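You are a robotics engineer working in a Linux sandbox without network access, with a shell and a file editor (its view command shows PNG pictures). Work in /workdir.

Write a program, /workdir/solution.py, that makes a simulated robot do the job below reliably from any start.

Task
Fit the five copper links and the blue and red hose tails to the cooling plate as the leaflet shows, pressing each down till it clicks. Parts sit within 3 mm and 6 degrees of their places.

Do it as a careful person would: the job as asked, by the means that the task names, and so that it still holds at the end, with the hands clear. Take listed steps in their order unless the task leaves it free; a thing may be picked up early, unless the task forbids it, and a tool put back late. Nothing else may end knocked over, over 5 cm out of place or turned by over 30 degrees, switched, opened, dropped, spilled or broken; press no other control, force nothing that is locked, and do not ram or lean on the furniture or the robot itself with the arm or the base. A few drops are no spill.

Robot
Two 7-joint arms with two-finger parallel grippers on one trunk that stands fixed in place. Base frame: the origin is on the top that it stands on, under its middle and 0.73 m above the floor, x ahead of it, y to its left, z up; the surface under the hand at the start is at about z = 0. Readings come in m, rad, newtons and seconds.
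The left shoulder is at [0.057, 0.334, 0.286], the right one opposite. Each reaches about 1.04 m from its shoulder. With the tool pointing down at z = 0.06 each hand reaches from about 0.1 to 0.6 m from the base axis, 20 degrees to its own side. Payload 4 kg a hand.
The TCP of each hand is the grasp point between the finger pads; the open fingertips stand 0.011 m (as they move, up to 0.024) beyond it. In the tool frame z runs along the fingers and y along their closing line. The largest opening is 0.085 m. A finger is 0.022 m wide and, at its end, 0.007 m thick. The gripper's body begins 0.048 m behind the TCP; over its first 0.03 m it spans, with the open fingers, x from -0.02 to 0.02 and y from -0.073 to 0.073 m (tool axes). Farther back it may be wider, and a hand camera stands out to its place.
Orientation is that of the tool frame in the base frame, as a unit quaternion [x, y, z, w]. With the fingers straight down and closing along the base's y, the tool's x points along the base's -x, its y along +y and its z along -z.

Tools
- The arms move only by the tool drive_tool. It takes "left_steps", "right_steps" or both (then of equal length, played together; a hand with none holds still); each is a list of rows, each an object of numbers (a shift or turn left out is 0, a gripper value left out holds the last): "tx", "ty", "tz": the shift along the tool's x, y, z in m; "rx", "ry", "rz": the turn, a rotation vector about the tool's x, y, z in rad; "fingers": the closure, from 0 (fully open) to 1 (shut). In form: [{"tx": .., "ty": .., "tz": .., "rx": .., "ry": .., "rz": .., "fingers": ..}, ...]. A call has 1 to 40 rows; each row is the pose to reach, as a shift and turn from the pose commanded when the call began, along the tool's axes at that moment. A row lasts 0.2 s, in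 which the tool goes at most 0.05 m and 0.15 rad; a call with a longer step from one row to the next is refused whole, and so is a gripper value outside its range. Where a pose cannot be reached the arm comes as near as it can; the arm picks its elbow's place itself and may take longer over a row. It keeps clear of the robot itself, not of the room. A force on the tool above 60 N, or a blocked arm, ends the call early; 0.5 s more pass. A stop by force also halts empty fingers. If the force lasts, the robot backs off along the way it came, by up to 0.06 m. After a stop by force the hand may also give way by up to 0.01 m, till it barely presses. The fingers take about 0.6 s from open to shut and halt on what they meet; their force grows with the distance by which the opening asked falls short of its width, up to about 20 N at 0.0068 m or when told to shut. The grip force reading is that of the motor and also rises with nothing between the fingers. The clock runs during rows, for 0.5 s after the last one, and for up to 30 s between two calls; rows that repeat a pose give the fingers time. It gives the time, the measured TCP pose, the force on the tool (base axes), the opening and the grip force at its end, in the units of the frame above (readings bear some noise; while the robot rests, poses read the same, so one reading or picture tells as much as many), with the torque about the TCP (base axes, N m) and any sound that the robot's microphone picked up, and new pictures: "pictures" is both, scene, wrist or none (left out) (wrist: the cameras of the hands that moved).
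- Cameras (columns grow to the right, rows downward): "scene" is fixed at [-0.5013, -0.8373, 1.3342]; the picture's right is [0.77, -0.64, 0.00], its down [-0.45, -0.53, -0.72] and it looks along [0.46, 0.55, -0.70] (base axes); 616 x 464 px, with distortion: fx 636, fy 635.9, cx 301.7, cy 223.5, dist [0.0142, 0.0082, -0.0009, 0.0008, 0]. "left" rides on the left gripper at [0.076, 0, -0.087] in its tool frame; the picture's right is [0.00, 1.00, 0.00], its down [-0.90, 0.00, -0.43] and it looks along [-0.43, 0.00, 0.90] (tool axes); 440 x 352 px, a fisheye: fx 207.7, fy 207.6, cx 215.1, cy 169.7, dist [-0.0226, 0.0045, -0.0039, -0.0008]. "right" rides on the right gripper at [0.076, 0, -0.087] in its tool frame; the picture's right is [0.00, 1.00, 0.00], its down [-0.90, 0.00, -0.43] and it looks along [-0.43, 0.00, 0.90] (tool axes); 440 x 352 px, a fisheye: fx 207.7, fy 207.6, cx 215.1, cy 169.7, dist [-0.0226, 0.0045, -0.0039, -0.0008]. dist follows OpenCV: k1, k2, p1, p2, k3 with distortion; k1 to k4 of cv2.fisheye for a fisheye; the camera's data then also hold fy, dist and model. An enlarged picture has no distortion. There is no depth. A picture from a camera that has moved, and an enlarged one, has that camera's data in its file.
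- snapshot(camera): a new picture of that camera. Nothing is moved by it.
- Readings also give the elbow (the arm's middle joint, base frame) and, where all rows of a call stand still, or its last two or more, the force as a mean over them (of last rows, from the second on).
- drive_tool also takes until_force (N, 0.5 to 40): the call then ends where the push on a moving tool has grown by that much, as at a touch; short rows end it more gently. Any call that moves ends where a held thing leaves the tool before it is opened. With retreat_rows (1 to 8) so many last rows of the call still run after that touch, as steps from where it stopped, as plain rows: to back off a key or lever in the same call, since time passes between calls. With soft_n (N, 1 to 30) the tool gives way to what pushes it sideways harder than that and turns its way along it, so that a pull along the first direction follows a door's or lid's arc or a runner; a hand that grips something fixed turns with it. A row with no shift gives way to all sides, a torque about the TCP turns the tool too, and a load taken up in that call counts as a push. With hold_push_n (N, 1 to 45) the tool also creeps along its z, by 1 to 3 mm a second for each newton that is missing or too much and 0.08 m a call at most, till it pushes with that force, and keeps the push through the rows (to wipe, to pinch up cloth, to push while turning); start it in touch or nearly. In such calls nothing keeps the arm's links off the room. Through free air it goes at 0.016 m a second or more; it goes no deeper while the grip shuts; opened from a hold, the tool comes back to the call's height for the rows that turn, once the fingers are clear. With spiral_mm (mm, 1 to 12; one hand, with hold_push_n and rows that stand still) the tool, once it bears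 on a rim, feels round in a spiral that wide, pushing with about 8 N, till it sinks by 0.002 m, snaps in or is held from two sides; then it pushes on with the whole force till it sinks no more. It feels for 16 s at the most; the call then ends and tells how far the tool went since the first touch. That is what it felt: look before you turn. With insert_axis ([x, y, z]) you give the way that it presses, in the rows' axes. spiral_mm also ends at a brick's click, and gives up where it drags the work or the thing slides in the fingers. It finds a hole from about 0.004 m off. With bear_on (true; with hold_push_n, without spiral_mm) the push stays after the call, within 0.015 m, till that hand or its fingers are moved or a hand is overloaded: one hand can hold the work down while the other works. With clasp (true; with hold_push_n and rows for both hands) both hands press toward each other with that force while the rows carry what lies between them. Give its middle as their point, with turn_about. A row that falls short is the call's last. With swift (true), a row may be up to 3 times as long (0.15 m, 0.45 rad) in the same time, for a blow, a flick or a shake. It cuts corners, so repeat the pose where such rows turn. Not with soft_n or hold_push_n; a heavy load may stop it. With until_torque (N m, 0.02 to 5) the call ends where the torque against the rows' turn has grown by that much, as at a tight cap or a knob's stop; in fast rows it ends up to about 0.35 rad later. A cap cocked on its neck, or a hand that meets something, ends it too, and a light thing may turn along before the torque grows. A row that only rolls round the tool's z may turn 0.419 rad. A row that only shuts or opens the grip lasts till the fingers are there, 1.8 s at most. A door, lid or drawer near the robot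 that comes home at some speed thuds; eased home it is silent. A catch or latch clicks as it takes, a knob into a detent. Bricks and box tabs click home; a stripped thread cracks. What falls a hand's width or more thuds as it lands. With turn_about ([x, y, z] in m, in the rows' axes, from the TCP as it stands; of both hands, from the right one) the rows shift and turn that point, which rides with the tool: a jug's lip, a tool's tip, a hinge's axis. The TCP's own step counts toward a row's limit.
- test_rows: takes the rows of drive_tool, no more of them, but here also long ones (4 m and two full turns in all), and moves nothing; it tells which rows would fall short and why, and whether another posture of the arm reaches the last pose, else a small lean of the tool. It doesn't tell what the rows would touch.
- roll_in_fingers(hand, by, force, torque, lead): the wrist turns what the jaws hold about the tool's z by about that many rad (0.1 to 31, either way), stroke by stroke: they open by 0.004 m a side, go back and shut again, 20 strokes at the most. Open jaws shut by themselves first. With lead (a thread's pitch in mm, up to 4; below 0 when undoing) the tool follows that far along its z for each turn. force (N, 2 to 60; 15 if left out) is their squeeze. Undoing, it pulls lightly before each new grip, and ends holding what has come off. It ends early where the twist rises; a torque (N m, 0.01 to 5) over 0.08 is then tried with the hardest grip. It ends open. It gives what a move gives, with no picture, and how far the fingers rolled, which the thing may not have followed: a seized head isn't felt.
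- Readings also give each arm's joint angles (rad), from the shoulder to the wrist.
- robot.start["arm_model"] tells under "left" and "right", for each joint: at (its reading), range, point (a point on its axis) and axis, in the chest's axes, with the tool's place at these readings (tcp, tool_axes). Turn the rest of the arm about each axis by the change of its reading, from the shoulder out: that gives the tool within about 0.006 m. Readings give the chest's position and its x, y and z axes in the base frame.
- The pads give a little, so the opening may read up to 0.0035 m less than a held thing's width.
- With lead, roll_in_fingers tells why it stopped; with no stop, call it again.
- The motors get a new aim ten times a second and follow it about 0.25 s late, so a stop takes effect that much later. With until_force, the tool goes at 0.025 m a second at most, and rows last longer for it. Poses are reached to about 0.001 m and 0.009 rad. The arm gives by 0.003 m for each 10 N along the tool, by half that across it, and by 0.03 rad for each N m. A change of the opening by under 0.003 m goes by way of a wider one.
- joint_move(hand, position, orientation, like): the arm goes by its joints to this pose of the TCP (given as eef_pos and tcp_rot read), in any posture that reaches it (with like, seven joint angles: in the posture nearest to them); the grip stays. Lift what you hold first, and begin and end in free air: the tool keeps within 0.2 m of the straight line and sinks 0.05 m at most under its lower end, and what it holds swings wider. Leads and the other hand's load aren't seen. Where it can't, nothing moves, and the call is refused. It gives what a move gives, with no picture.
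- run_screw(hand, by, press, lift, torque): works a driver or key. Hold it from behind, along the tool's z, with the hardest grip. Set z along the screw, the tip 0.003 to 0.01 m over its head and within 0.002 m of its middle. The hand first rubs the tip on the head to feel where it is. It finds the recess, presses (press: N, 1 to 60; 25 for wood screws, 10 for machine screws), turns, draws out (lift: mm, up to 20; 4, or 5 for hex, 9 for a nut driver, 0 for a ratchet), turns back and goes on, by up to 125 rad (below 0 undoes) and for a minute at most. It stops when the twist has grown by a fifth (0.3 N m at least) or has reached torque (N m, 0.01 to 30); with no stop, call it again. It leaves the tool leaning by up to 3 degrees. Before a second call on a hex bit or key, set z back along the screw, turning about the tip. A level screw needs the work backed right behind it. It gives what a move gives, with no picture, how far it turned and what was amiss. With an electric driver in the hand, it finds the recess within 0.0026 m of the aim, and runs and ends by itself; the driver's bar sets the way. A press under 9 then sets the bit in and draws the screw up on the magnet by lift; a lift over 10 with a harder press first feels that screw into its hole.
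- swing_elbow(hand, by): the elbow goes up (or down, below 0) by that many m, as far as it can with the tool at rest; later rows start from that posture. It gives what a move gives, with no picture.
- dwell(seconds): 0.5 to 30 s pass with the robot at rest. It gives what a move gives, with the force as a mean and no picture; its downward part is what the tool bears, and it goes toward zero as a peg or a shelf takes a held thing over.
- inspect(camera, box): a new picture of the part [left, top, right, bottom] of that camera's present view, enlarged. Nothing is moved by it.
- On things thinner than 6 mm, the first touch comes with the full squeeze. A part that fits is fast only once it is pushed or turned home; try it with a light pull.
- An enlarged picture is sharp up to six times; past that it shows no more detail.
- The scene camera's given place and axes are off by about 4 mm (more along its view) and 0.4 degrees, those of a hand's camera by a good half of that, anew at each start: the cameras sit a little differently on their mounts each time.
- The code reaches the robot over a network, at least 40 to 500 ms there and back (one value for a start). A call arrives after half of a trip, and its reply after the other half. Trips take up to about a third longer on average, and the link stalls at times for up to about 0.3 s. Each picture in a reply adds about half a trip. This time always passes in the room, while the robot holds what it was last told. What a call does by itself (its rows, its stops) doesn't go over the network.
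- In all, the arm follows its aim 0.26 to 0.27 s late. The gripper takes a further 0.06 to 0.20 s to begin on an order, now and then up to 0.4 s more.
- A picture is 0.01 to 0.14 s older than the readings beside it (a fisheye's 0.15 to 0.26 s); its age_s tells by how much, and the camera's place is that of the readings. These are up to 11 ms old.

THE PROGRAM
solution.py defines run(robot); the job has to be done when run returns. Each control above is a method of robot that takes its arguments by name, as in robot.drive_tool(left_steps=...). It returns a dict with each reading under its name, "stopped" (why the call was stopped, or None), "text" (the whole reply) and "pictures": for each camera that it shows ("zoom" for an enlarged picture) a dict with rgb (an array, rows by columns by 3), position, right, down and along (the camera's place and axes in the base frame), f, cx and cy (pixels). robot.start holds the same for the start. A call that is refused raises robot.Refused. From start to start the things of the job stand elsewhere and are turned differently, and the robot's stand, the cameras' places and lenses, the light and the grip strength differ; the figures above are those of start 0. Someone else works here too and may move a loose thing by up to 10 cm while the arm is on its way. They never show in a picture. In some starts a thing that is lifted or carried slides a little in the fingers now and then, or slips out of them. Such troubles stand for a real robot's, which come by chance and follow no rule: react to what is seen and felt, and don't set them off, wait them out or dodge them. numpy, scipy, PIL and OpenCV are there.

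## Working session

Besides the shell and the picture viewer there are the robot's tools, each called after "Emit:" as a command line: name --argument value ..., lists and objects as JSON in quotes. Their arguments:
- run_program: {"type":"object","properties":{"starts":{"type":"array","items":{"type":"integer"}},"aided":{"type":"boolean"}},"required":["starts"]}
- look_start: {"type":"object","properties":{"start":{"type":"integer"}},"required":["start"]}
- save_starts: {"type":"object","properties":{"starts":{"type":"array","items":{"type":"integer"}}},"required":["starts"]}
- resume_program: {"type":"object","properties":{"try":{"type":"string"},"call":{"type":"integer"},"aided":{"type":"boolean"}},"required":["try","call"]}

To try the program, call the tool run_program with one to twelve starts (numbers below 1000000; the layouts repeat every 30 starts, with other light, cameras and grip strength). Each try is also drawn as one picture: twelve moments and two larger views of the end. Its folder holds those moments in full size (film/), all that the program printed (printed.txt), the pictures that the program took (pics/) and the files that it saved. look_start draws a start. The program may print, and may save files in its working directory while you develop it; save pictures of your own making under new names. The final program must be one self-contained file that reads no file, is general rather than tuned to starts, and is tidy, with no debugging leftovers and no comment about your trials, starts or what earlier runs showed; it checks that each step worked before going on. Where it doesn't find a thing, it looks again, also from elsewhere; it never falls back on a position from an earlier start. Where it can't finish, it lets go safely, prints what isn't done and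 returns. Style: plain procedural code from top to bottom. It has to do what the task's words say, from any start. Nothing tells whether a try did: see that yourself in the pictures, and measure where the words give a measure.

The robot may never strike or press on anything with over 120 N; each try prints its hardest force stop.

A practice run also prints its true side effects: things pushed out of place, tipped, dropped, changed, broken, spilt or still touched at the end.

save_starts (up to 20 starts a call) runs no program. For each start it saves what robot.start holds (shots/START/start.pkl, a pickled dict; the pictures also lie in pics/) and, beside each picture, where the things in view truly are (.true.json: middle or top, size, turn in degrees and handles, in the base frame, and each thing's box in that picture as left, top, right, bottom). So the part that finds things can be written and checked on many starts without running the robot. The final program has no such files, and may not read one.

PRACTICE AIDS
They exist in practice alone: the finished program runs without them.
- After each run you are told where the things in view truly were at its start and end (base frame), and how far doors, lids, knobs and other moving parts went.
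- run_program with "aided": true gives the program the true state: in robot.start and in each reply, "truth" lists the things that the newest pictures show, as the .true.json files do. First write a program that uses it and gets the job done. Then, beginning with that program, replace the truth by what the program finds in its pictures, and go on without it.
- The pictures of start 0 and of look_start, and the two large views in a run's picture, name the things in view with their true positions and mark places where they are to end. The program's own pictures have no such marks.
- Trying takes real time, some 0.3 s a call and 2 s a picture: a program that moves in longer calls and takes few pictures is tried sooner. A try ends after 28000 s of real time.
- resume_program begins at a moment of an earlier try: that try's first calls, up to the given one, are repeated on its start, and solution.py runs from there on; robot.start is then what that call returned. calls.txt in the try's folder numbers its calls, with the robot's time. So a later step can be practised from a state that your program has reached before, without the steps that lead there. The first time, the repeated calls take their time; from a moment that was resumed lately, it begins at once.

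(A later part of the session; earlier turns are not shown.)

View /workdir/pics/m1.png

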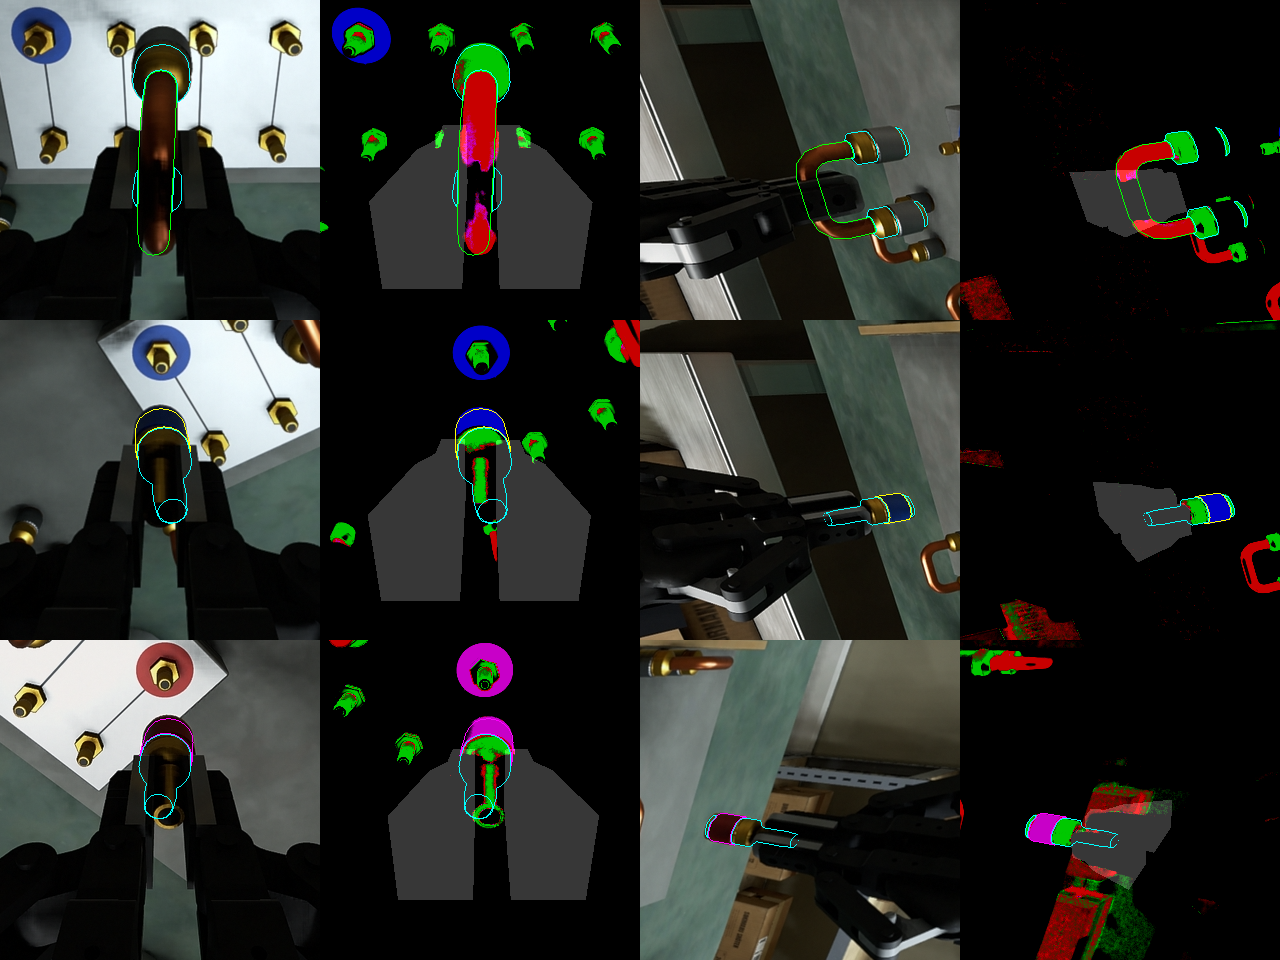

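```bash
cd /workdir && ls && ls src dev runs && wc -l src/*.py
```

```text
dev
pics
runs
shots
solution.py
src
start0
dev:
base.py
build.py
cam.py
col.py
gather.py
hooks.py
leaf.py
lib.py
list.py
list2.py
mont.py
motion0.py
show1.py
showfit.py
t1.py
t2.py
t3.py
t4.py
t5.py
t6.py
t7.py

runs:
002_start1
004_start0
005_start0
006_start0
007_start0
008_start0
009_start0
010_start13
011_start14
011_start16
011_start28
011_start31
011_start6
011_start9
012_start0
012_start2

src:
a_head.py
b_shapes.py
c_see.py
d_fit.py
e_find.py
f_move.py
g_plan.py
h_job.py
   96 src/a_head.py
  124 src/b_shapes.py
  146 src/c_see.py
   75 src/d_fit.py
  107 src/e_find.py
  174 src/f_move.py
  142 src/g_plan.py
  176 src/h_job.py
 1040 total
```

```bash
cd /workdir && cat src/a_head.py src/b_shapes.py
```

```text
"""Fit five copper links and two hose tails to the cooling plate, in the leaflet's order.

The hand cameras find the plate and the parts. Poses come from fitting a drawn model of a
part to the colours in the pictures. A pose is a 4 x 4 matrix; lengths are in metres.
A part's frame has its origin under the sockets, z up the sockets and x along a link's bar.
"""
from functools import cache
from itertools import combinations, product
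from types import SimpleNamespace

import cv2
import numpy as np
from numpy.linalg import inv, norm
from scipy import ndimage
from scipy.optimize import least_squares
from scipy.spatial.transform import Rotation

# The plate's frame lies on its face, with x away from the robot and y toward the blue mark.
PITCH = 0.046
ROW = 0.034
STUB_TOP = 0.0232
SEAT = 0.0057
FACE_HEIGHT = 0.0488
MARK_RADIUS = 0.017
TUBE = 0.0047
BAR = 0.0545
MARKS = {"blue": (ROW, 2.5 * PITCH, 0), "red": (ROW, -2.5 * PITCH, 0)}
STUBS = np.array([(x, (k - 2.5) * PITCH, 0) for x in (-ROW, ROW) for k in range(6)])
LEAFLET_STEPS = [
    ("far left link", "link", ROW, PITCH),
    ("far right link", "link", ROW, -PITCH),
    ("blue hose tail", "blue", ROW, 2.5 * PITCH),
    ("red hose tail", "red", ROW, -2.5 * PITCH),
    ("near left link", "link", -ROW, 2 * PITCH),
    ("near middle link", "link", -ROW, 0),
    ("near right link", "link", -ROW, -2 * PITCH),
]

HANDS = ("left", "right")
SIDE = {"left": 1, "right": -1}
OTHER = {"left": "right", "right": "left"}
CRUISE = 0.21
CARRY = 0.13
APPROACH = 0.06
MARGINS = (0.0015, 0.003, 0.006, 0.01, 0.015)
MARGIN_COSTS = np.array([np.inf, 6, 3, 1.2, 0.4, 0])
COLOUR = {"copper": 0, "brass": 1, "red": 2, "blue": 3}


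# ---------------------------------------------------------------- geometry

def frame(at=(0, 0, 0), turn=(0, 0, 0)):
    pose = np.eye(4)
    pose[:3, :3] = Rotation.from_rotvec(turn).as_matrix()
    pose[:3, 3] = at
    return pose


def apply(pose, points):
    return np.asarray(points) @ pose[:3, :3].T + pose[:3, 3]


def rotvec(pose):
    return Rotation.from_matrix(pose[:3, :3]).as_rotvec()


def downward(at, heading, lean=(0, 0, 0)):
    """Tool pose with the fingers down and the camera toward the heading, then leant over."""
    return frame(at, lean) @ frame(turn=(0, 0, heading)) @ frame(turn=(np.pi, 0, 0))


def heading_of(pose):
    return np.arctan2(pose[..., 1, 0] + pose[..., 0, 1], pose[..., 0, 0] - pose[..., 1, 1])


def tilt_of(pose):
    """Angle between a frame's z and straight up."""
    return np.arccos(np.clip(pose[..., 2, 2], -1, 1))


def middle_of(pose):
    return apply(pose, (0, 0, 0.03))


def raised(pose, height):
    return frame((0, 0, height)) @ pose


def backed(pose, distance):
    return pose @ frame((0, 0, -distance))


def ramp(value, zero, one):
    return np.clip((value - zero) / (one - zero), 0, 1)




# ---------------------------------------------------------------- shapes
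# A shape is a list of convex pieces, each given as its corner points and its colour.

def ring(middle, radius, axis=(0, 0, 1), count=20):
    angles = np.linspace(0, 2 * np.pi, count, endpoint=False)[:, None]
    return middle + radius * (np.cos(angles) * (0, 1, 0) + np.sin(angles) * np.cross((0, 1, 0), axis))


def turned(x, *sections):
    """Corner points of a round piece at x, from (height, radius) sections in mm."""
    return np.vstack([ring((x, 0, z / 1000), radius / 1000) for z, radius in sections])


def box(*spans):
    return np.array(list(product(*spans)), float)


def socket_shape(x, sleeve):
    return [(turned(x, (0, 8), (3.5, 9)), "brass"),
            (turned(x, (3.5, 9.8), (18.4, 9.8)), sleeve),
            (turned(x, (18.4, 9), (27.3, 9), (29.7, 5.2)), "brass")]


def link_shape():
    shape, bar, bend = [], [], 0.012
    for side in (-1, 1):
        rings = [ring((side * PITCH / 2, 0, 0.0297), TUBE)]
        for angle in np.linspace(0, np.pi / 2, 4):
            out = np.array([side * np.cos(angle), 0, np.sin(angle)])
            middle = (side * (PITCH / 2 - bend), 0, BAR - bend) + bend * out
            rings.append(ring(middle, TUBE, np.cross((0, 1, 0), out)))
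        shape += socket_shape(side * PITCH / 2, None)
        shape += [(np.vstack(pair), "copper") for pair in zip(rings, rings[1:])]
        bar.append(rings[-1])
    return shape + [(np.vstack(bar), "copper")]


def tail_shape(colour):
    return socket_shape(0, colour) + [(turned(0, (29.7, 4.8), (46, 4.9), (52.5, 4.2)), "brass"),
                                      (turned(0, (52.5, 3.7)), None)]


def plate_shape():
    shape = [(turned(0, (0, 17)) + place, name) for name, place in MARKS.items()]
    for stub in STUBS:
        shape += [(turned(0, (1, 9), (5, 9)) + stub, "brass"),
                  (turned(0, (5, 5), (23, 5)) + stub, "brass")]
    return shape


def placed(shape, pose):
    return [(apply(pose, points), colour) for points, colour in shape]


def fingertip(width):
    """How far the fingertips stand beyond the TCP at an opening."""
    return 0.024 - 0.93 * (0.057 - np.sqrt(0.057 ** 2 - (width / 2 - 0.005) ** 2))


def finger_shape(width):
    tip, inner = fingertip(width), width / 2
    sections = [box((-x, x), (inner, outer), (z,)) for x, outer, z in [
        (0.011, inner + 0.007, tip), (0.011, inner + 0.008, tip - 0.008),
        (0.012, inner + 0.013, tip - 0.015), (0.014, inner + 0.02, tip - 0.038),
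        (0.02, inner + 0.031, tip - 0.051), (0.02, 0.073, -0.055), (0.02, 0.073, -0.09)]]
    return [(np.vstack(pair) * (1, side, 1), None)
            for pair in zip(sections, sections[1:]) for side in (-1, 1)]


@cache
def hand_points(width, opening):
    """Points over the whole hand, with the room that the fingers take as they shut on a width."""
    pieces = [points + (0, 0, fingertip(width) - fingertip(opening)) for points, _ in finger_shape(opening)]
    pieces += [box((-0.023, 0.023), (-0.075, 0.075), (-0.08, -0.05)),
               box((0.02, 0.1), (-0.027, 0.027), (-0.125, -0.07)),
               box((0, 0.085), (-0.048, 0.048), (-0.175, -0.135))]
    lines = [np.linspace(a, b, int(norm(a - b) / 0.006) + 2) for points in pieces for a, b in combinations(points, 2)]
    points = np.vstack(pieces + lines + [ring((0, 0, z), 0.049) for z in np.arange(-0.35, -0.075, 0.01)])
    cell = np.where(points[:, 2:] > -0.04, 0.004, 0.012)
    return points[np.unique(np.floor(points / cell), axis=0, return_index=True)[1]]


def kit_shape():
    """The table, the board with its lip, the plate's body and the leaflet, in the plate's frame."""
    boxes = [box((-2, 2), (-2, 2), (-FACE_HEIGHT,)),
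             box((-0.1, 0.16), (-0.36, 0.36), (0.012 - FACE_HEIGHT,)),
             box((0.152, 0.16), (-0.36, 0.36), (0.036 - FACE_HEIGHT,)),
             box((-0.06, 0.06), (-0.145, 0.145), (0,))]
    boxes += [box((0.2 + z / 2, 0.4), (-0.3, 0.3), (z - FACE_HEIGHT,)) for z in np.arange(0.01, 0.28, 0.01)]
    boxes += [box((0.21 + z, 0.4), (-0.55, 0.55), (z - FACE_HEIGHT,)) for z in np.arange(0.02, 0.15, 0.02)]
    return [(points, None) for points in boxes]


def robot_shape(job):
    feet = [ring((*job.shoulder[hand][:2], 0.16), 0.047) for hand in HANDS]
    mast = [box((-0.1, 0.075), (-0.025, 0.025), (0.105,)), ring((0, 0, 0.06), 0.05), ring((0, 0, 0.3), 0.025)]
    return [(points, None) for points in feet + mast]


def relief(shape):
    """Map of the heights of a shape, seen from above."""
    heights = np.zeros(MAP_SIZE, np.float32)
    for points, _ in sorted(shape, key=lambda piece: piece[0][:, 2].max()):
        corners = np.round((points[:, :2] - MAP_CORNER) / MAP_STEP * 16).astype(np.int32)
        cv2.fillConvexPoly(heights, cv2.convexHull(corners[:, ::-1].copy()), points[:, 2].max(), cv2.LINE_8, 4)
    return heights


def look_up(grid, corner, step, points):
    """Values of a grid at the cells nearest to the points."""
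    cells = np.rint((points[..., :len(corner)] - corner) / step).astype(np.int32)
    return grid[tuple(np.clip(cells[..., k], 0, grid.shape[k] - 1) for k in range(len(corner)))]


def height_over(heights, points):
    return points[..., 2] - look_up(heights, MAP_CORNER, MAP_STEP, points)


MAP_CORNER, MAP_STEP, MAP_SIZE = (-0.2, -0.8), 0.0015, (750, 1070)
KIT_SHAPE = kit_shape()
SHAPES = {"link": link_shape(), "blue": tail_shape("blue"), "red": tail_shape("red")}
PLATE_SHAPE = plate_shape()
```

```bash
cd /workdir && cat src/c_see.py src/d_fit.py
```

```text
# ---------------------------------------------------------------- pictures

def given_pose(picture):
    pose = np.eye(4)
    pose[:3] = np.c_[picture["right"], picture["down"], picture["along"], picture["position"]]
    return pose


def project(lens, pose, points):
    """Pixels of base frame points for a camera at the pose."""
    seen = (np.asarray(points) - pose[:3, 3]) @ pose[:3, :3]
    if lens.get("model") == "fisheye":
        radius = np.hypot(seen[..., 0], seen[..., 1]) + 1e-9
        angle = np.minimum(np.arctan2(radius, seen[..., 2]), 1.5)
        scale = angle * np.polyval([*lens["dist"][::-1], 1], angle * angle) / radius
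    else:
        scale = 1 / np.maximum(seen[..., 2], 1e-3)
    focal = (lens["f"], lens.get("fy", lens["f"]))
    return seen[..., :2] * scale[..., None] * focal + (lens["cx"] - 0.5, lens["cy"] - 0.5)


def camera_pose(job, view):
    return given_pose(view) @ job.correction[view["hand"]]


def sample(image, pixels):
    """Image values at a two-dimensional array of pixels; zero outside."""
    return cv2.remap(image, pixels.astype(np.float32), None, cv2.INTER_LINEAR)


def white_balance(views):
    """Gains that make the bright surfaces of the work area grey."""
    pixels = np.vstack([view["rgb"][20:200, 110:330].reshape(-1, 3) for view in views]) + 1.0
    pixels = pixels[pixels.max(1) < 245]
    pixels = pixels[pixels.sum(1) > np.percentile(pixels.sum(1), 60)]
    return (1 / np.median(pixels / pixels.mean(1, keepdims=True), 0)).astype(np.float32)


def colours(job, view, pale=0.0):
    """How much each pixel looks like copper, brass, red and blue; pale admits blurred ones."""
    rgb = view["rgb"] * job.gain[view["hand"]]
    hue, _, bright = cv2.split(cv2.cvtColor(rgb, cv2.COLOR_RGB2HSV))
    hue = (hue + 60) % 360 - 60
    vivid = (bright - rgb.min(2)) / (bright + 12) + pale
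    return np.dstack([
        ramp(hue, 9, 15) * ramp(hue, 33, 27) * ramp(vivid, 0.28, 0.48),
        ramp(hue, 29, 36) * ramp(hue, 75, 62) * ramp(vivid, 0.42, 0.58),
        ramp(hue, -35, -20) * ramp(hue, 15, 9) * ramp(vivid, 0.28, 0.48),
        ramp(hue, 200, 210) * ramp(hue, 260, 245) * ramp(vivid, 0.28, 0.48),
    ])


def colour_cloud(job, views, corner, size, step):
    """A grid of points and, for each, the colours on which the wide views agree."""
    points = np.moveaxis(np.indices(size), 0, -1) * step + corner
    flat = points.reshape(size[0], -1, 3)
    total, count = 0, 0.05
    for view in views:
        pixels = project(view, camera_pose(job, view), flat)
        weight = sample(view["clear"], pixels) * (0.3 / norm(flat - view["position"], axis=2)) ** 3
        total += sample(np.sqrt(view["colours"]), pixels) * weight[..., None]
        count += weight
    return points, np.moveaxis(total / count[..., None], -1, 0).reshape(4, *size) ** 2


def prepare_wide(job, view):
    """Add the colours of small things, and the mask of what the fingers do not hide."""
    view["colours"] = cv2.morphologyEx(colours(job, view, 0.12), cv2.MORPH_TOPHAT,
                                       np.ones((31, 31), np.uint8))
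    rows, columns = np.indices(view["rgb"].shape[:2])
    across, down = (columns - view["cx"]) / view["f"], (rows - view["cy"]) / view["f"]
    free = (down < 0.12) | ((abs(across) < 0.26) & (down < 0.5))
    view["clear"] = (free & (np.hypot(across, down) < 1.0)).astype(np.float32)


# ---------------------------------------------------------------- the plate

def find_plate(job, views):
    """Rough pose of the plate from its blue and red marks, or None."""
    step = 0.002
    points, cloud = colour_cloud(job, views, (0.1, -0.45, FACE_HEIGHT), (250, 450, 1), step)
    radius = norm(np.indices((27, 27)) - 13, axis=0) * step
    ring = (radius > 0.009) & (radius < MARK_RADIUS)
    around = (radius > 0.02) & (radius < 0.026)
    peaks = []
    for name in MARKS:
        match = cv2.filter2D(cloud[COLOUR[name], ..., 0], -1, ring / ring.sum() - around / around.sum())
        best = (match == ndimage.maximum_filter(match, 15)) & (match > 0.2)
        peaks.append(list(zip(match[best], points[best, 0])))
    pairs = [(a + b, blue, red) for (a, blue), (b, red) in product(*peaks)
             if abs(norm(blue - red) - 5 * PITCH) < 0.015]
    if not pairs:
        return None
    _, blue, red = max(pairs, key=lambda pair: pair[0])
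    yaw = np.arctan2(red[0] - blue[0], blue[1] - red[1])
    return frame((blue + red) / 2, (0, 0, yaw)) @ frame((-ROW, 0, 0))


def mark_pixel(job, view, name):
    """Pixel of the middle of a round mark, from a circle fitted to its rim, or None."""
    rgb = view["rgb"] * job.gain[view["hand"]]
    tint = rgb[..., 0 if name == "red" else 2] - rgb[..., 1]
    pose = camera_pose(job, view)
    angles = np.linspace(0, 2 * np.pi, 90, endpoint=False)
    rays = np.c_[np.cos(angles), np.sin(angles), 0 * angles]
    middle = apply(job.plate, MARKS[name])
    for width in (0.008, 0.006, 0.004, 0.003):
        radii = MARK_RADIUS + np.linspace(-width, width, 61)
        strip = sample(tint, project(view, pose, middle + rays[:, None] * radii[:, None]))
        inside, outside = np.percentile(strip[:, :20], 60), np.median(strip[:, -10:])
        if inside - outside < 15:
            return None
        share = ramp((strip - outside) / (inside - outside), 0.25, 0.75)
        share = np.maximum.accumulate(share[:, ::-1], axis=1)
        rim = radii[0] + 2 * width * share.mean(1)
        circle = least_squares(lambda c: rays[:, :2] @ c[:2] + c[2] - rim, (0, 0, MARK_RADIUS),
                               loss="cauchy", f_scale=width / 20, x_scale=1e-3)
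        middle = middle + (*circle.x[:2], 0)
    if np.mean(abs(circle.fun) < 0.0004) < 0.55:
        return None
    return project(view, pose, middle)


def calibrate(job, views):
    """Refine the plate's pose and both cameras' mounts together; true if the views agree."""
    seen = [(view, name, mark_pixel(job, view, name)) for view in views for name in MARKS]
    seen = [entry for entry in seen if entry[2] is not None]

    def unpack(x):
        mounts = {"left": frame(x[4:7], x[7:10]), "right": frame(x[10:13], x[13:16])}
        return job.plate @ frame(x[:3], (0, 0, x[3])), mounts

    def misfit(x):
        plate, mounts = unpack(x)
        off = [project(view, given_pose(view) @ mounts[view["hand"]], apply(plate, MARKS[name])) - pixel
               for view, name, pixel in seen]
        return np.r_[np.ravel(off) / 0.2, x[4:] / np.tile(np.repeat([0.003, 0.005], 3), 2)]

    if any(sum(entry[0]["hand"] == hand for entry in seen) < 6 for hand in HANDS):
        return False
    best = least_squares(misfit, np.zeros(16), loss="soft_l1", x_scale=1e-3)
    job.plate, job.correction = unpack(best.x)
    job.calibration = (len(seen), np.sqrt(np.mean(best.fun[:-12] ** 2)) * 0.2)  # dev
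    return np.median(abs(best.fun[:-12])) < 3




# ---------------------------------------------------------------- fitting a part to close views

def draw(job, view, shape, solid=False):
    """Picture of a shape's four colours, or of its outline if solid, as the view would see it."""
    image = np.zeros(view["colours"].shape, np.uint8)
    if not shape:
        return image
    pose = camera_pose(job, view)
    points = np.vstack([points for points, _ in shape])
    ends = np.cumsum([0] + [len(points) for points, _ in shape])
    pixels = np.rint(np.clip(project(view, pose, points), -5000, 5000) * 16).astype(np.int32)
    distance = np.add.reduceat(norm(points - pose[:3, 3], axis=1), ends[:-1]) / np.diff(ends)
    ahead = np.minimum.reduceat((points - pose[:3, 3]) @ pose[:3, 2], ends[:-1]) > 0.01
    for k in np.argsort(-distance):
        if ahead[k]:
            paint = [255 * (solid or shape[k][1] == name) for name in COLOUR]
            cv2.fillConvexPoly(image, cv2.convexHull(pixels[ends[k]:ends[k + 1]]), paint, cv2.LINE_8, 4)
    return image


def soften(image, sigma):
    small = cv2.resize(image, None, fx=0.25, fy=0.25, interpolation=cv2.INTER_AREA)
    return cv2.GaussianBlur(small.astype(np.float32), (0, 0), sigma / 4)


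def outline(job, view, shape, grow):
    """Mask of the pixels within so many pixels of a shape."""
    outside = 255 - draw(job, view, shape, solid=True)[..., 0]
    return cv2.distanceTransform(outside, cv2.DIST_L2, 3) <= grow


def pixels_per_mm(view, point):
    return view["f"] / norm(point - view["position"]) / 1000


def fit_part(job, kind, guess, views, others, blurs=(3, 1.5, 0.7), trust=0.02):
    """Pose at which the drawn part best matches the views, and the match (0 to 1) in each.

    Pixels on the fingers and on the other known things are left out. The blurs are in mm;
    trust is the pull toward the guess, which settles what the views leave open.
    """
    shape, pivot = SHAPES[kind], frame((0, 0, 0.03))
    scales = [pixels_per_mm(view, guess[:3, 3]) for view in views]
    shown = [(view["clear"] > 0.5) & ~outline(job, view, others, scale) for view, scale in zip(views, scales)]

    def pose_of(x):
        return guess @ pivot @ frame(x[:3] / 1000, x[3:] / 30) @ inv(pivot)

    def drawn(x, masks, blur):
        pieces = placed(shape, pose_of(x))
        return [soften(draw(job, view, pieces) * mask, blur * scale) / (255 * scale)
                for view, mask, scale in zip(views, masks, scales)]

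    x = np.zeros(6)
    for blur in blurs:
        masks = [(clear & outline(job, view, placed(shape, pose_of(x)), 3 * blur * scale))[..., None]
                 for view, clear, scale in zip(views, shown, scales)]
        goal = [soften(view["colours"] * mask, blur * scale) / scale
                for view, mask, scale in zip(views, masks, scales)]

        def misfit(x):
            return np.concatenate([(a - b).ravel() for a, b in zip(drawn(x, masks, blur), goal)])

        for _ in range(6):
            steps = np.eye(6) * blur / 2
            slope = np.array([misfit(x + step) - misfit(x - step) for step in steps]) / blur
            change = np.linalg.solve(slope @ slope.T + trust * np.eye(6), -slope @ misfit(x) - trust * x)
            x += change * min(1, 2 * blur / (norm(change) + 1e-9))
            if norm(change) < blur / 10:
                break
    match = [2 * np.sum(a * b) / (np.sum(a * a + b * b) + 1e-6) * min(1, 3 * a.sum() / (whole.sum() + 1e-6))
             for a, b, whole in zip(drawn(x, masks, blur), goal, drawn(x, [1] * len(views), blur))]
    return pose_of(x), np.array(match)
```

```bash
cd /workdir && cat src/e_find.py src/f_move.py
```

```text
# ---------------------------------------------------------------- finding the loose parts

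def probes(kind):
    """Groups of points in a part, each with the colour that should be seen there."""
    if kind != "link":
        return [(ring((0, 0, 0.011), 0.007, count=6), kind),
                (ring((0, 0, 0.025), 0.005, count=6), "brass"),
                (box((0,), (0,), (0.034, 0.04, 0.046)), "brass")]
    tube = np.array([(0.005, 0, BAR), (0.013, 0, BAR), (0.02, 0, 0.051), (0.023, 0, 0.044), (0.023, 0, 0.037)])
    collar = ring((PITCH / 2, 0, 0.025), 0.005, count=6)
    return [(points * (side, 1, 1), colour) for points, colour in ((tube, "copper"), (collar, "brass"))
            for side in (-1, 1)]


def search_part(job, views, ground, kind, anchor):
    """Rough pose of a part that has its own colour at the anchor, by a narrowing random search."""
    corner, step, random = anchor - 0.06, 0.003, job.random
    _, cloud = colour_cloud(job, views, corner, (41, 41, 41), step)
    groups = probes(kind)
    balls = np.array([(x, 0, z) for x in ((-PITCH / 2, PITCH / 2) if kind == "link" else (0,))
                      for z in (0.01, 0.048)])
    radii = np.where(balls[:, 2] < 0.02, 0.01, 0.005)
    pivot = np.array([0, 0, 0.03])

    def score(places, turns):
        def spread(points):
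            return np.einsum("nij,kj->nki", turns.as_matrix(), points - pivot) + places[:, None]
        found = [look_up(cloud[COLOUR[colour]], corner, step, spread(points)).mean(1)
                 for points, colour in groups]
        gap = np.min(height_over(ground, spread(balls)) - radii, axis=1)
        return np.exp(np.log(np.array(found) + 0.03).mean(0)) / (1 + (gap / 0.015) ** 2)

    count = 2000
    tilts = np.where(random.random(count) < 0.4, 0, random.uniform(0, 1.9, count))
    turns = Rotation.from_euler("ZXZ", np.c_[random.uniform(0, 7, count), tilts, random.uniform(0, 7, count)])
    places = anchor - turns.apply(random.choice(groups[0][0], count) - pivot)
    for noise in (1, 0.8, 0.6, 0.4, 0.3, 0.2):
        best = np.tile(np.argsort(-score(places, turns))[:50], 20)
        places = places[best] + random.normal(0, 0.004 * noise, (len(best), 3))
        turns = Rotation.from_rotvec(random.normal(0, 0.15 * noise, (len(best), 3))) * turns[best]
    best = np.argmax(score(places, turns))
    return frame(places[best], turns[best].as_rotvec()) @ frame(-pivot)


def plumbed(pose):
    """The pose made upright if it nearly is."""
    if tilt_of(pose) > 0.16:
        return pose
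    spin = np.arctan2(pose[1, 0] - pose[0, 1], pose[0, 0] + pose[1, 1])
    return frame(middle_of(pose) - (0, 0, 0.03), (0, 0, spin))


def cut_out(job, view, point):
    """The part of a wide view round a point, enlarged to a common scale."""
    gain = 1.6 / pixels_per_mm(view, point)
    shift = 100 - gain * project(view, camera_pose(job, view), point)
    cut = {name: cv2.warpAffine(view[name], np.c_[gain * np.eye(2), shift], (200, 200))
           for name in ("colours", "clear")}
    return dict(view, **cut, f=gain * view["f"], fy=gain * view["fy"],
                cx=gain * view["cx"] + shift[0], cy=gain * view["cy"] + shift[1])


def find_parts(job, views):
    """Loose parts that the wide views show, the most certain first."""
    fixed = fixed_shape(job)
    views = [dict(view, clear=view["clear"] * ~outline(job, view, fixed, 1.5)) for view in views]
    points, cloud = colour_cloud(job, views, (0, -0.66, 0.002), (105, 220, 20), 0.006)
    ground = relief(placed(KIT_SHAPE[:4], job.plate) + fixed)
    possible = abs(height_over(ground, points) - 0.035) < 0.035
    brass_near = ndimage.maximum_filter(cloud[COLOUR["brass"]], 11)
    parts = []
    for kind, colour, tries in (("link", "copper", 12), ("red", "red", 3), ("blue", "blue", 3)):
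        promise = ndimage.gaussian_filter(cloud[COLOUR[colour]], 0.7) * brass_near * possible
        peaks = (promise == ndimage.maximum_filter(promise, 5)) & (promise > 0.02)
        for anchor in points[peaks][np.argsort(-promise[peaks])]:
            if colour_cloud(job, views, anchor, (1, 1, 1), 0)[1][COLOUR[colour]].item() < 0.08:
                continue
            near = [view for view in views
                    if sample(view["clear"], project(view, camera_pose(job, view), [[anchor]])).item() > 0.5]
            near = sorted(near, key=lambda view: norm(anchor - view["position"]))[:4]
            if len(near) < 2:
                continue
            pose = search_part(job, near, ground, kind, anchor)
            cuts = [cut_out(job, view, middle_of(pose)) for view in near]
            pose, match = fit_part(job, kind, pose, cuts, parts_shape(parts), blurs=(3, 2))
            job.tried.append((kind, pose, match))  # dev
            if np.median(match) > 0.66:
                parts.append(SimpleNamespace(kind=kind, pose=plumbed(pose), match=np.median(match)))
                for view in views:
                    view["colours"] = view["colours"] * ~outline(job, view, parts_shape(parts[-1:]), 2)[..., None]
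            tries -= 1
            if not tries:
                break
    wanted = [kind for _, kind, _, _ in LEAFLET_STEPS[len(job.fitted):]]
    parts.sort(key=lambda part: -part.match)
    return [part for kind in SHAPES for part in [part for part in parts if part.kind == kind][:wanted.count(kind)]]


def fixed_shape(job):
    """The plate's marks and stubs and the parts that are fitted."""
    return placed(PLATE_SHAPE, job.plate) + parts_shape(job.fitted)


def parts_shape(parts):
    return [piece for part in parts for piece in placed(SHAPES[part.kind], part.pose)]


# ---------------------------------------------------------------- moving the arms

def tool_pose(job, hand):
    return frame(job.state[hand + "_eef_pos"], Rotation.from_quat(job.state[hand + "_tcp_rot"]).as_rotvec())


def wrist_of(job, hand, pose):
    """The wrist's place from the shoulder, its bearing, and the hand's twist from that bearing."""
    out = pose[..., :3, 3] - 0.31 * pose[..., :3, 2] - job.shoulder[hand]
    bearing = np.arctan2(out[..., 1], out[..., 0])
    return out, bearing, (heading_of(pose) - bearing + np.pi) % (2 * np.pi) - np.pi


def off_shoulder(job, hand, pose):
    """The pose, shifted outward if the wrist would come too near to the shoulder."""
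    out = wrist_of(job, hand, pose)[0]
    least = np.sqrt(max(0.252 ** 2 - out[2] ** 2, 0.16 ** 2))
    return frame(out * (1, 1, 0) * max(least / norm(out[:2]) - 1, 0)) @ pose


def route(job, hand, stops, pace=1.0):
    """Poses along the stops, turning the hand the way round that its last joint allows."""
    poses = []
    for pair in zip(stops, stops[1:]):
        headings = [sum(wrist_of(job, hand, pose)[1:]) for pose in pair]
        first, last = (np.r_[pose[:3, 3], heading, rotvec(pose @ inv(downward((0, 0, 0), heading)))]
                       for pose, heading in zip(pair, headings))
        way = last - first
        count = max(norm(way[:3]) / 0.036, (abs(way[3]) + norm(way[4:])) / 0.135) / pace
        speeds = np.ones(int(count) + 1) if pace > 1 else np.r_[0.4, np.ones(int(count)), 0.6, 0.25]
        for share in np.cumsum(speeds) / speeds.sum():
            at = first + share * way
            poses.append(off_shoulder(job, hand, downward(at[:3], at[3], at[4:])))
    return poses


def rows_for(start, poses, opening=None):
    steps = [inv(start) @ pose for pose in poses]
    rows = [dict(zip(("tx", "ty", "tz", "rx", "ry", "rz"), map(float, [*step[:3, 3], *rotvec(step)])))
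            for step in steps]
    return rows if opening is None else [dict(row, fingers=1 - opening / 0.085) for row in rows]


def drive(job, hand, poses, opening=None, **options):
    """Play the poses; true if nothing stopped the arm."""
    start = tool_pose(job, hand)
    for k in range(0, len(poses), 22):
        rows = rows_for(start, poses[k:k + 22], opening)
        job.state = job.robot.drive_tool(**{hand + "_steps": rows}, **options)
        if job.state["stopped"]:
            return False
        start = poses[k:k + 22][-1]
    return True


def move(job, hand, stops, opening=None):
    """Go through the stops and come to rest; true if the last one was reached."""
    poses = route(job, hand, [tool_pose(job, hand)] + stops)
    done = drive(job, hand, poses + poses[-1:] * 3, opening)
    return done and norm((tool_pose(job, hand) - poses[-1])[:3, 3]) < 0.006


def creep(job, hand, goal, force, step=0.005):
    """Go slowly to a pose close by; true if it got there without meeting the force."""
    start = tool_pose(job, hand)
    way = inv(start) @ goal
    count = int(max(norm(way[:3, 3]) / step, norm(rotvec(way)) / 0.03)) + 1
    poses = [start @ frame(share * way[:3, 3], share * rotvec(way)) for share in np.arange(1, count + 1) / count]
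    return drive(job, hand, poses + [goal], until_force=force)


def set_fingers(job, hand, opening):
    drive(job, hand, [tool_pose(job, hand)] * 3, opening)


def cruising(pose):
    return raised(pose, max(CRUISE - pose[2, 3], 0))


def swing(job, hand, goal):
    """Rise, then go by the joints to a pose in free air, elbow up; true if the arm got there."""
    here, goal = tool_pose(job, hand), off_shoulder(job, hand, goal)
    if here[2, 3] < CRUISE - 0.02:
        move(job, hand, [cruising(here)])
    _, bearing, twist = wrist_of(job, hand, goal)
    like = [-SIDE[hand] * bearing, 0.2, 0, 1.9, 0, 1, -SIDE[hand] * twist]
    try:
        job.state = job.robot.joint_move(hand=hand, position=goal[:3, 3].tolist(), like=list(map(float, like)),
                                         orientation=Rotation.from_matrix(goal[:3, :3]).as_quat().tolist())
    except job.robot.Refused:
        return False
    return not job.state["stopped"]


def park(job, hand):
    """Put a hand beside the work, where its camera sees the plate."""
    place = job.plate[:3, 3] * (1, 1, 0) + (0.06, 0.37 * SIDE[hand], 0.26)
    goal = downward(place, 0, (-0.6 * SIDE[hand], 0, 0))
    if norm(tool_pose(job, hand)[:3, 3] - place) > 0.02 and not swing(job, hand, goal):
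        move(job, hand, [cruising(tool_pose(job, hand)), goal])


def within_reach(job, hand, stops, opening):
    here = tool_pose(job, hand)
    rows = rows_for(here, route(job, hand, [here] + stops, pace=4), opening)
    try:
        text = job.robot.test_rows(**{hand + "_steps": rows})["text"]
    except job.robot.Refused:
        return False
    return "fall short" not in text


# ---------------------------------------------------------------- looking

def close_view(job, hand, point, radius=0.06):
    """An enlarged picture round a point, with its colours and without the fingers."""
    wide = job.robot.start["pictures"][hand]
    pose = tool_pose(job, hand) @ job.mount[hand]
    size = np.array(wide["rgb"].shape[1::-1])
    half = np.clip(radius / norm(point - pose[:3, 3]) * wide["f"], 37, 150)
    pixel = np.clip(project(wide, pose, point), half, size - half)
    area = [int(value) for value in (*(pixel - half), *(pixel + half))]
    view = dict(job.robot.inspect(camera=hand, box=area)["pictures"]["zoom"], hand=hand)
    view["colours"] = colours(job, view)
    fingers = [piece for side in HANDS
               for piece in placed(finger_shape(job.state[side + "_grip_width"])[:6], tool_pose(job, side))]
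    view["clear"] = (~outline(job, view, fingers, 0)).astype(np.float32)
    return view


def wide_views(job, hand, shake):
    """Wide pictures of a hand's half of the table; shake moves the viewpoints at random."""
    park(job, OTHER[hand])
    views = []
    for k, (x, y) in enumerate([(0.33, 0.47), (0.22, 0.37), (0.21, 0.09), (0.41, 0.05), (0.3, 0.2), (0.41, 0.31)]):
        jitter = shake * job.random.uniform(-1, 1, 3)
        pose = downward((x + 0.03 * jitter[0], y * SIDE[hand] + 0.06 * jitter[1], 0.23), 0.7 * jitter[2])
        if k == 0:
            swing(job, hand, pose)
        move(job, hand, [pose], 0.085)
        views.append(dict(job.robot.snapshot(camera=hand)["pictures"][hand], hand=hand))
    return views


def plate_views(job, hand):
    """Enlarged pictures of the plate from three sides and from the hand's parking place."""
    park(job, OTHER[hand])
    views, middle = [], job.plate[:3, 3]
    for k, (height, heading) in enumerate([(0.2, SIDE[hand] * 1.4), (0.16, 0), (0.155, -SIDE[hand] * 1.57)]):
        pose = downward(middle + (-0.01, 0, height), heading)
        if k == 0:
            swing(job, hand, pose)
        move(job, hand, [pose])
        views.append(close_view(job, hand, middle, 0.14))
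    park(job, hand)
    job.state = job.robot.dwell(seconds=0.6)
    return views + [close_view(job, hand, middle, 0.1)]


def survey(job):
    """Look over the whole table; find the plate if it is new or has moved, and the loose parts."""
    views = [view for hand in HANDS for view in wide_views(job, hand, shake=job.surveys > 0)]
    job.surveys += 1
    job.gain = job.gain or {hand: white_balance([view for view in views if view["hand"] == hand]) for hand in HANDS}
    for view in views:
        prepare_wide(job, view)
    plate = find_plate(job, views)
    if plate is not None and (not job.calibrated or norm(plate[:3, 3] - job.plate[:3, 3]) > 0.01):
        job.plate = plate
        job.calibrated = calibrate(job, [view for hand in HANDS[::-1] for view in plate_views(job, hand)])
    job.loose = find_parts(job, views) if job.calibrated else []
    dev_survey(job, views)  # dev
```

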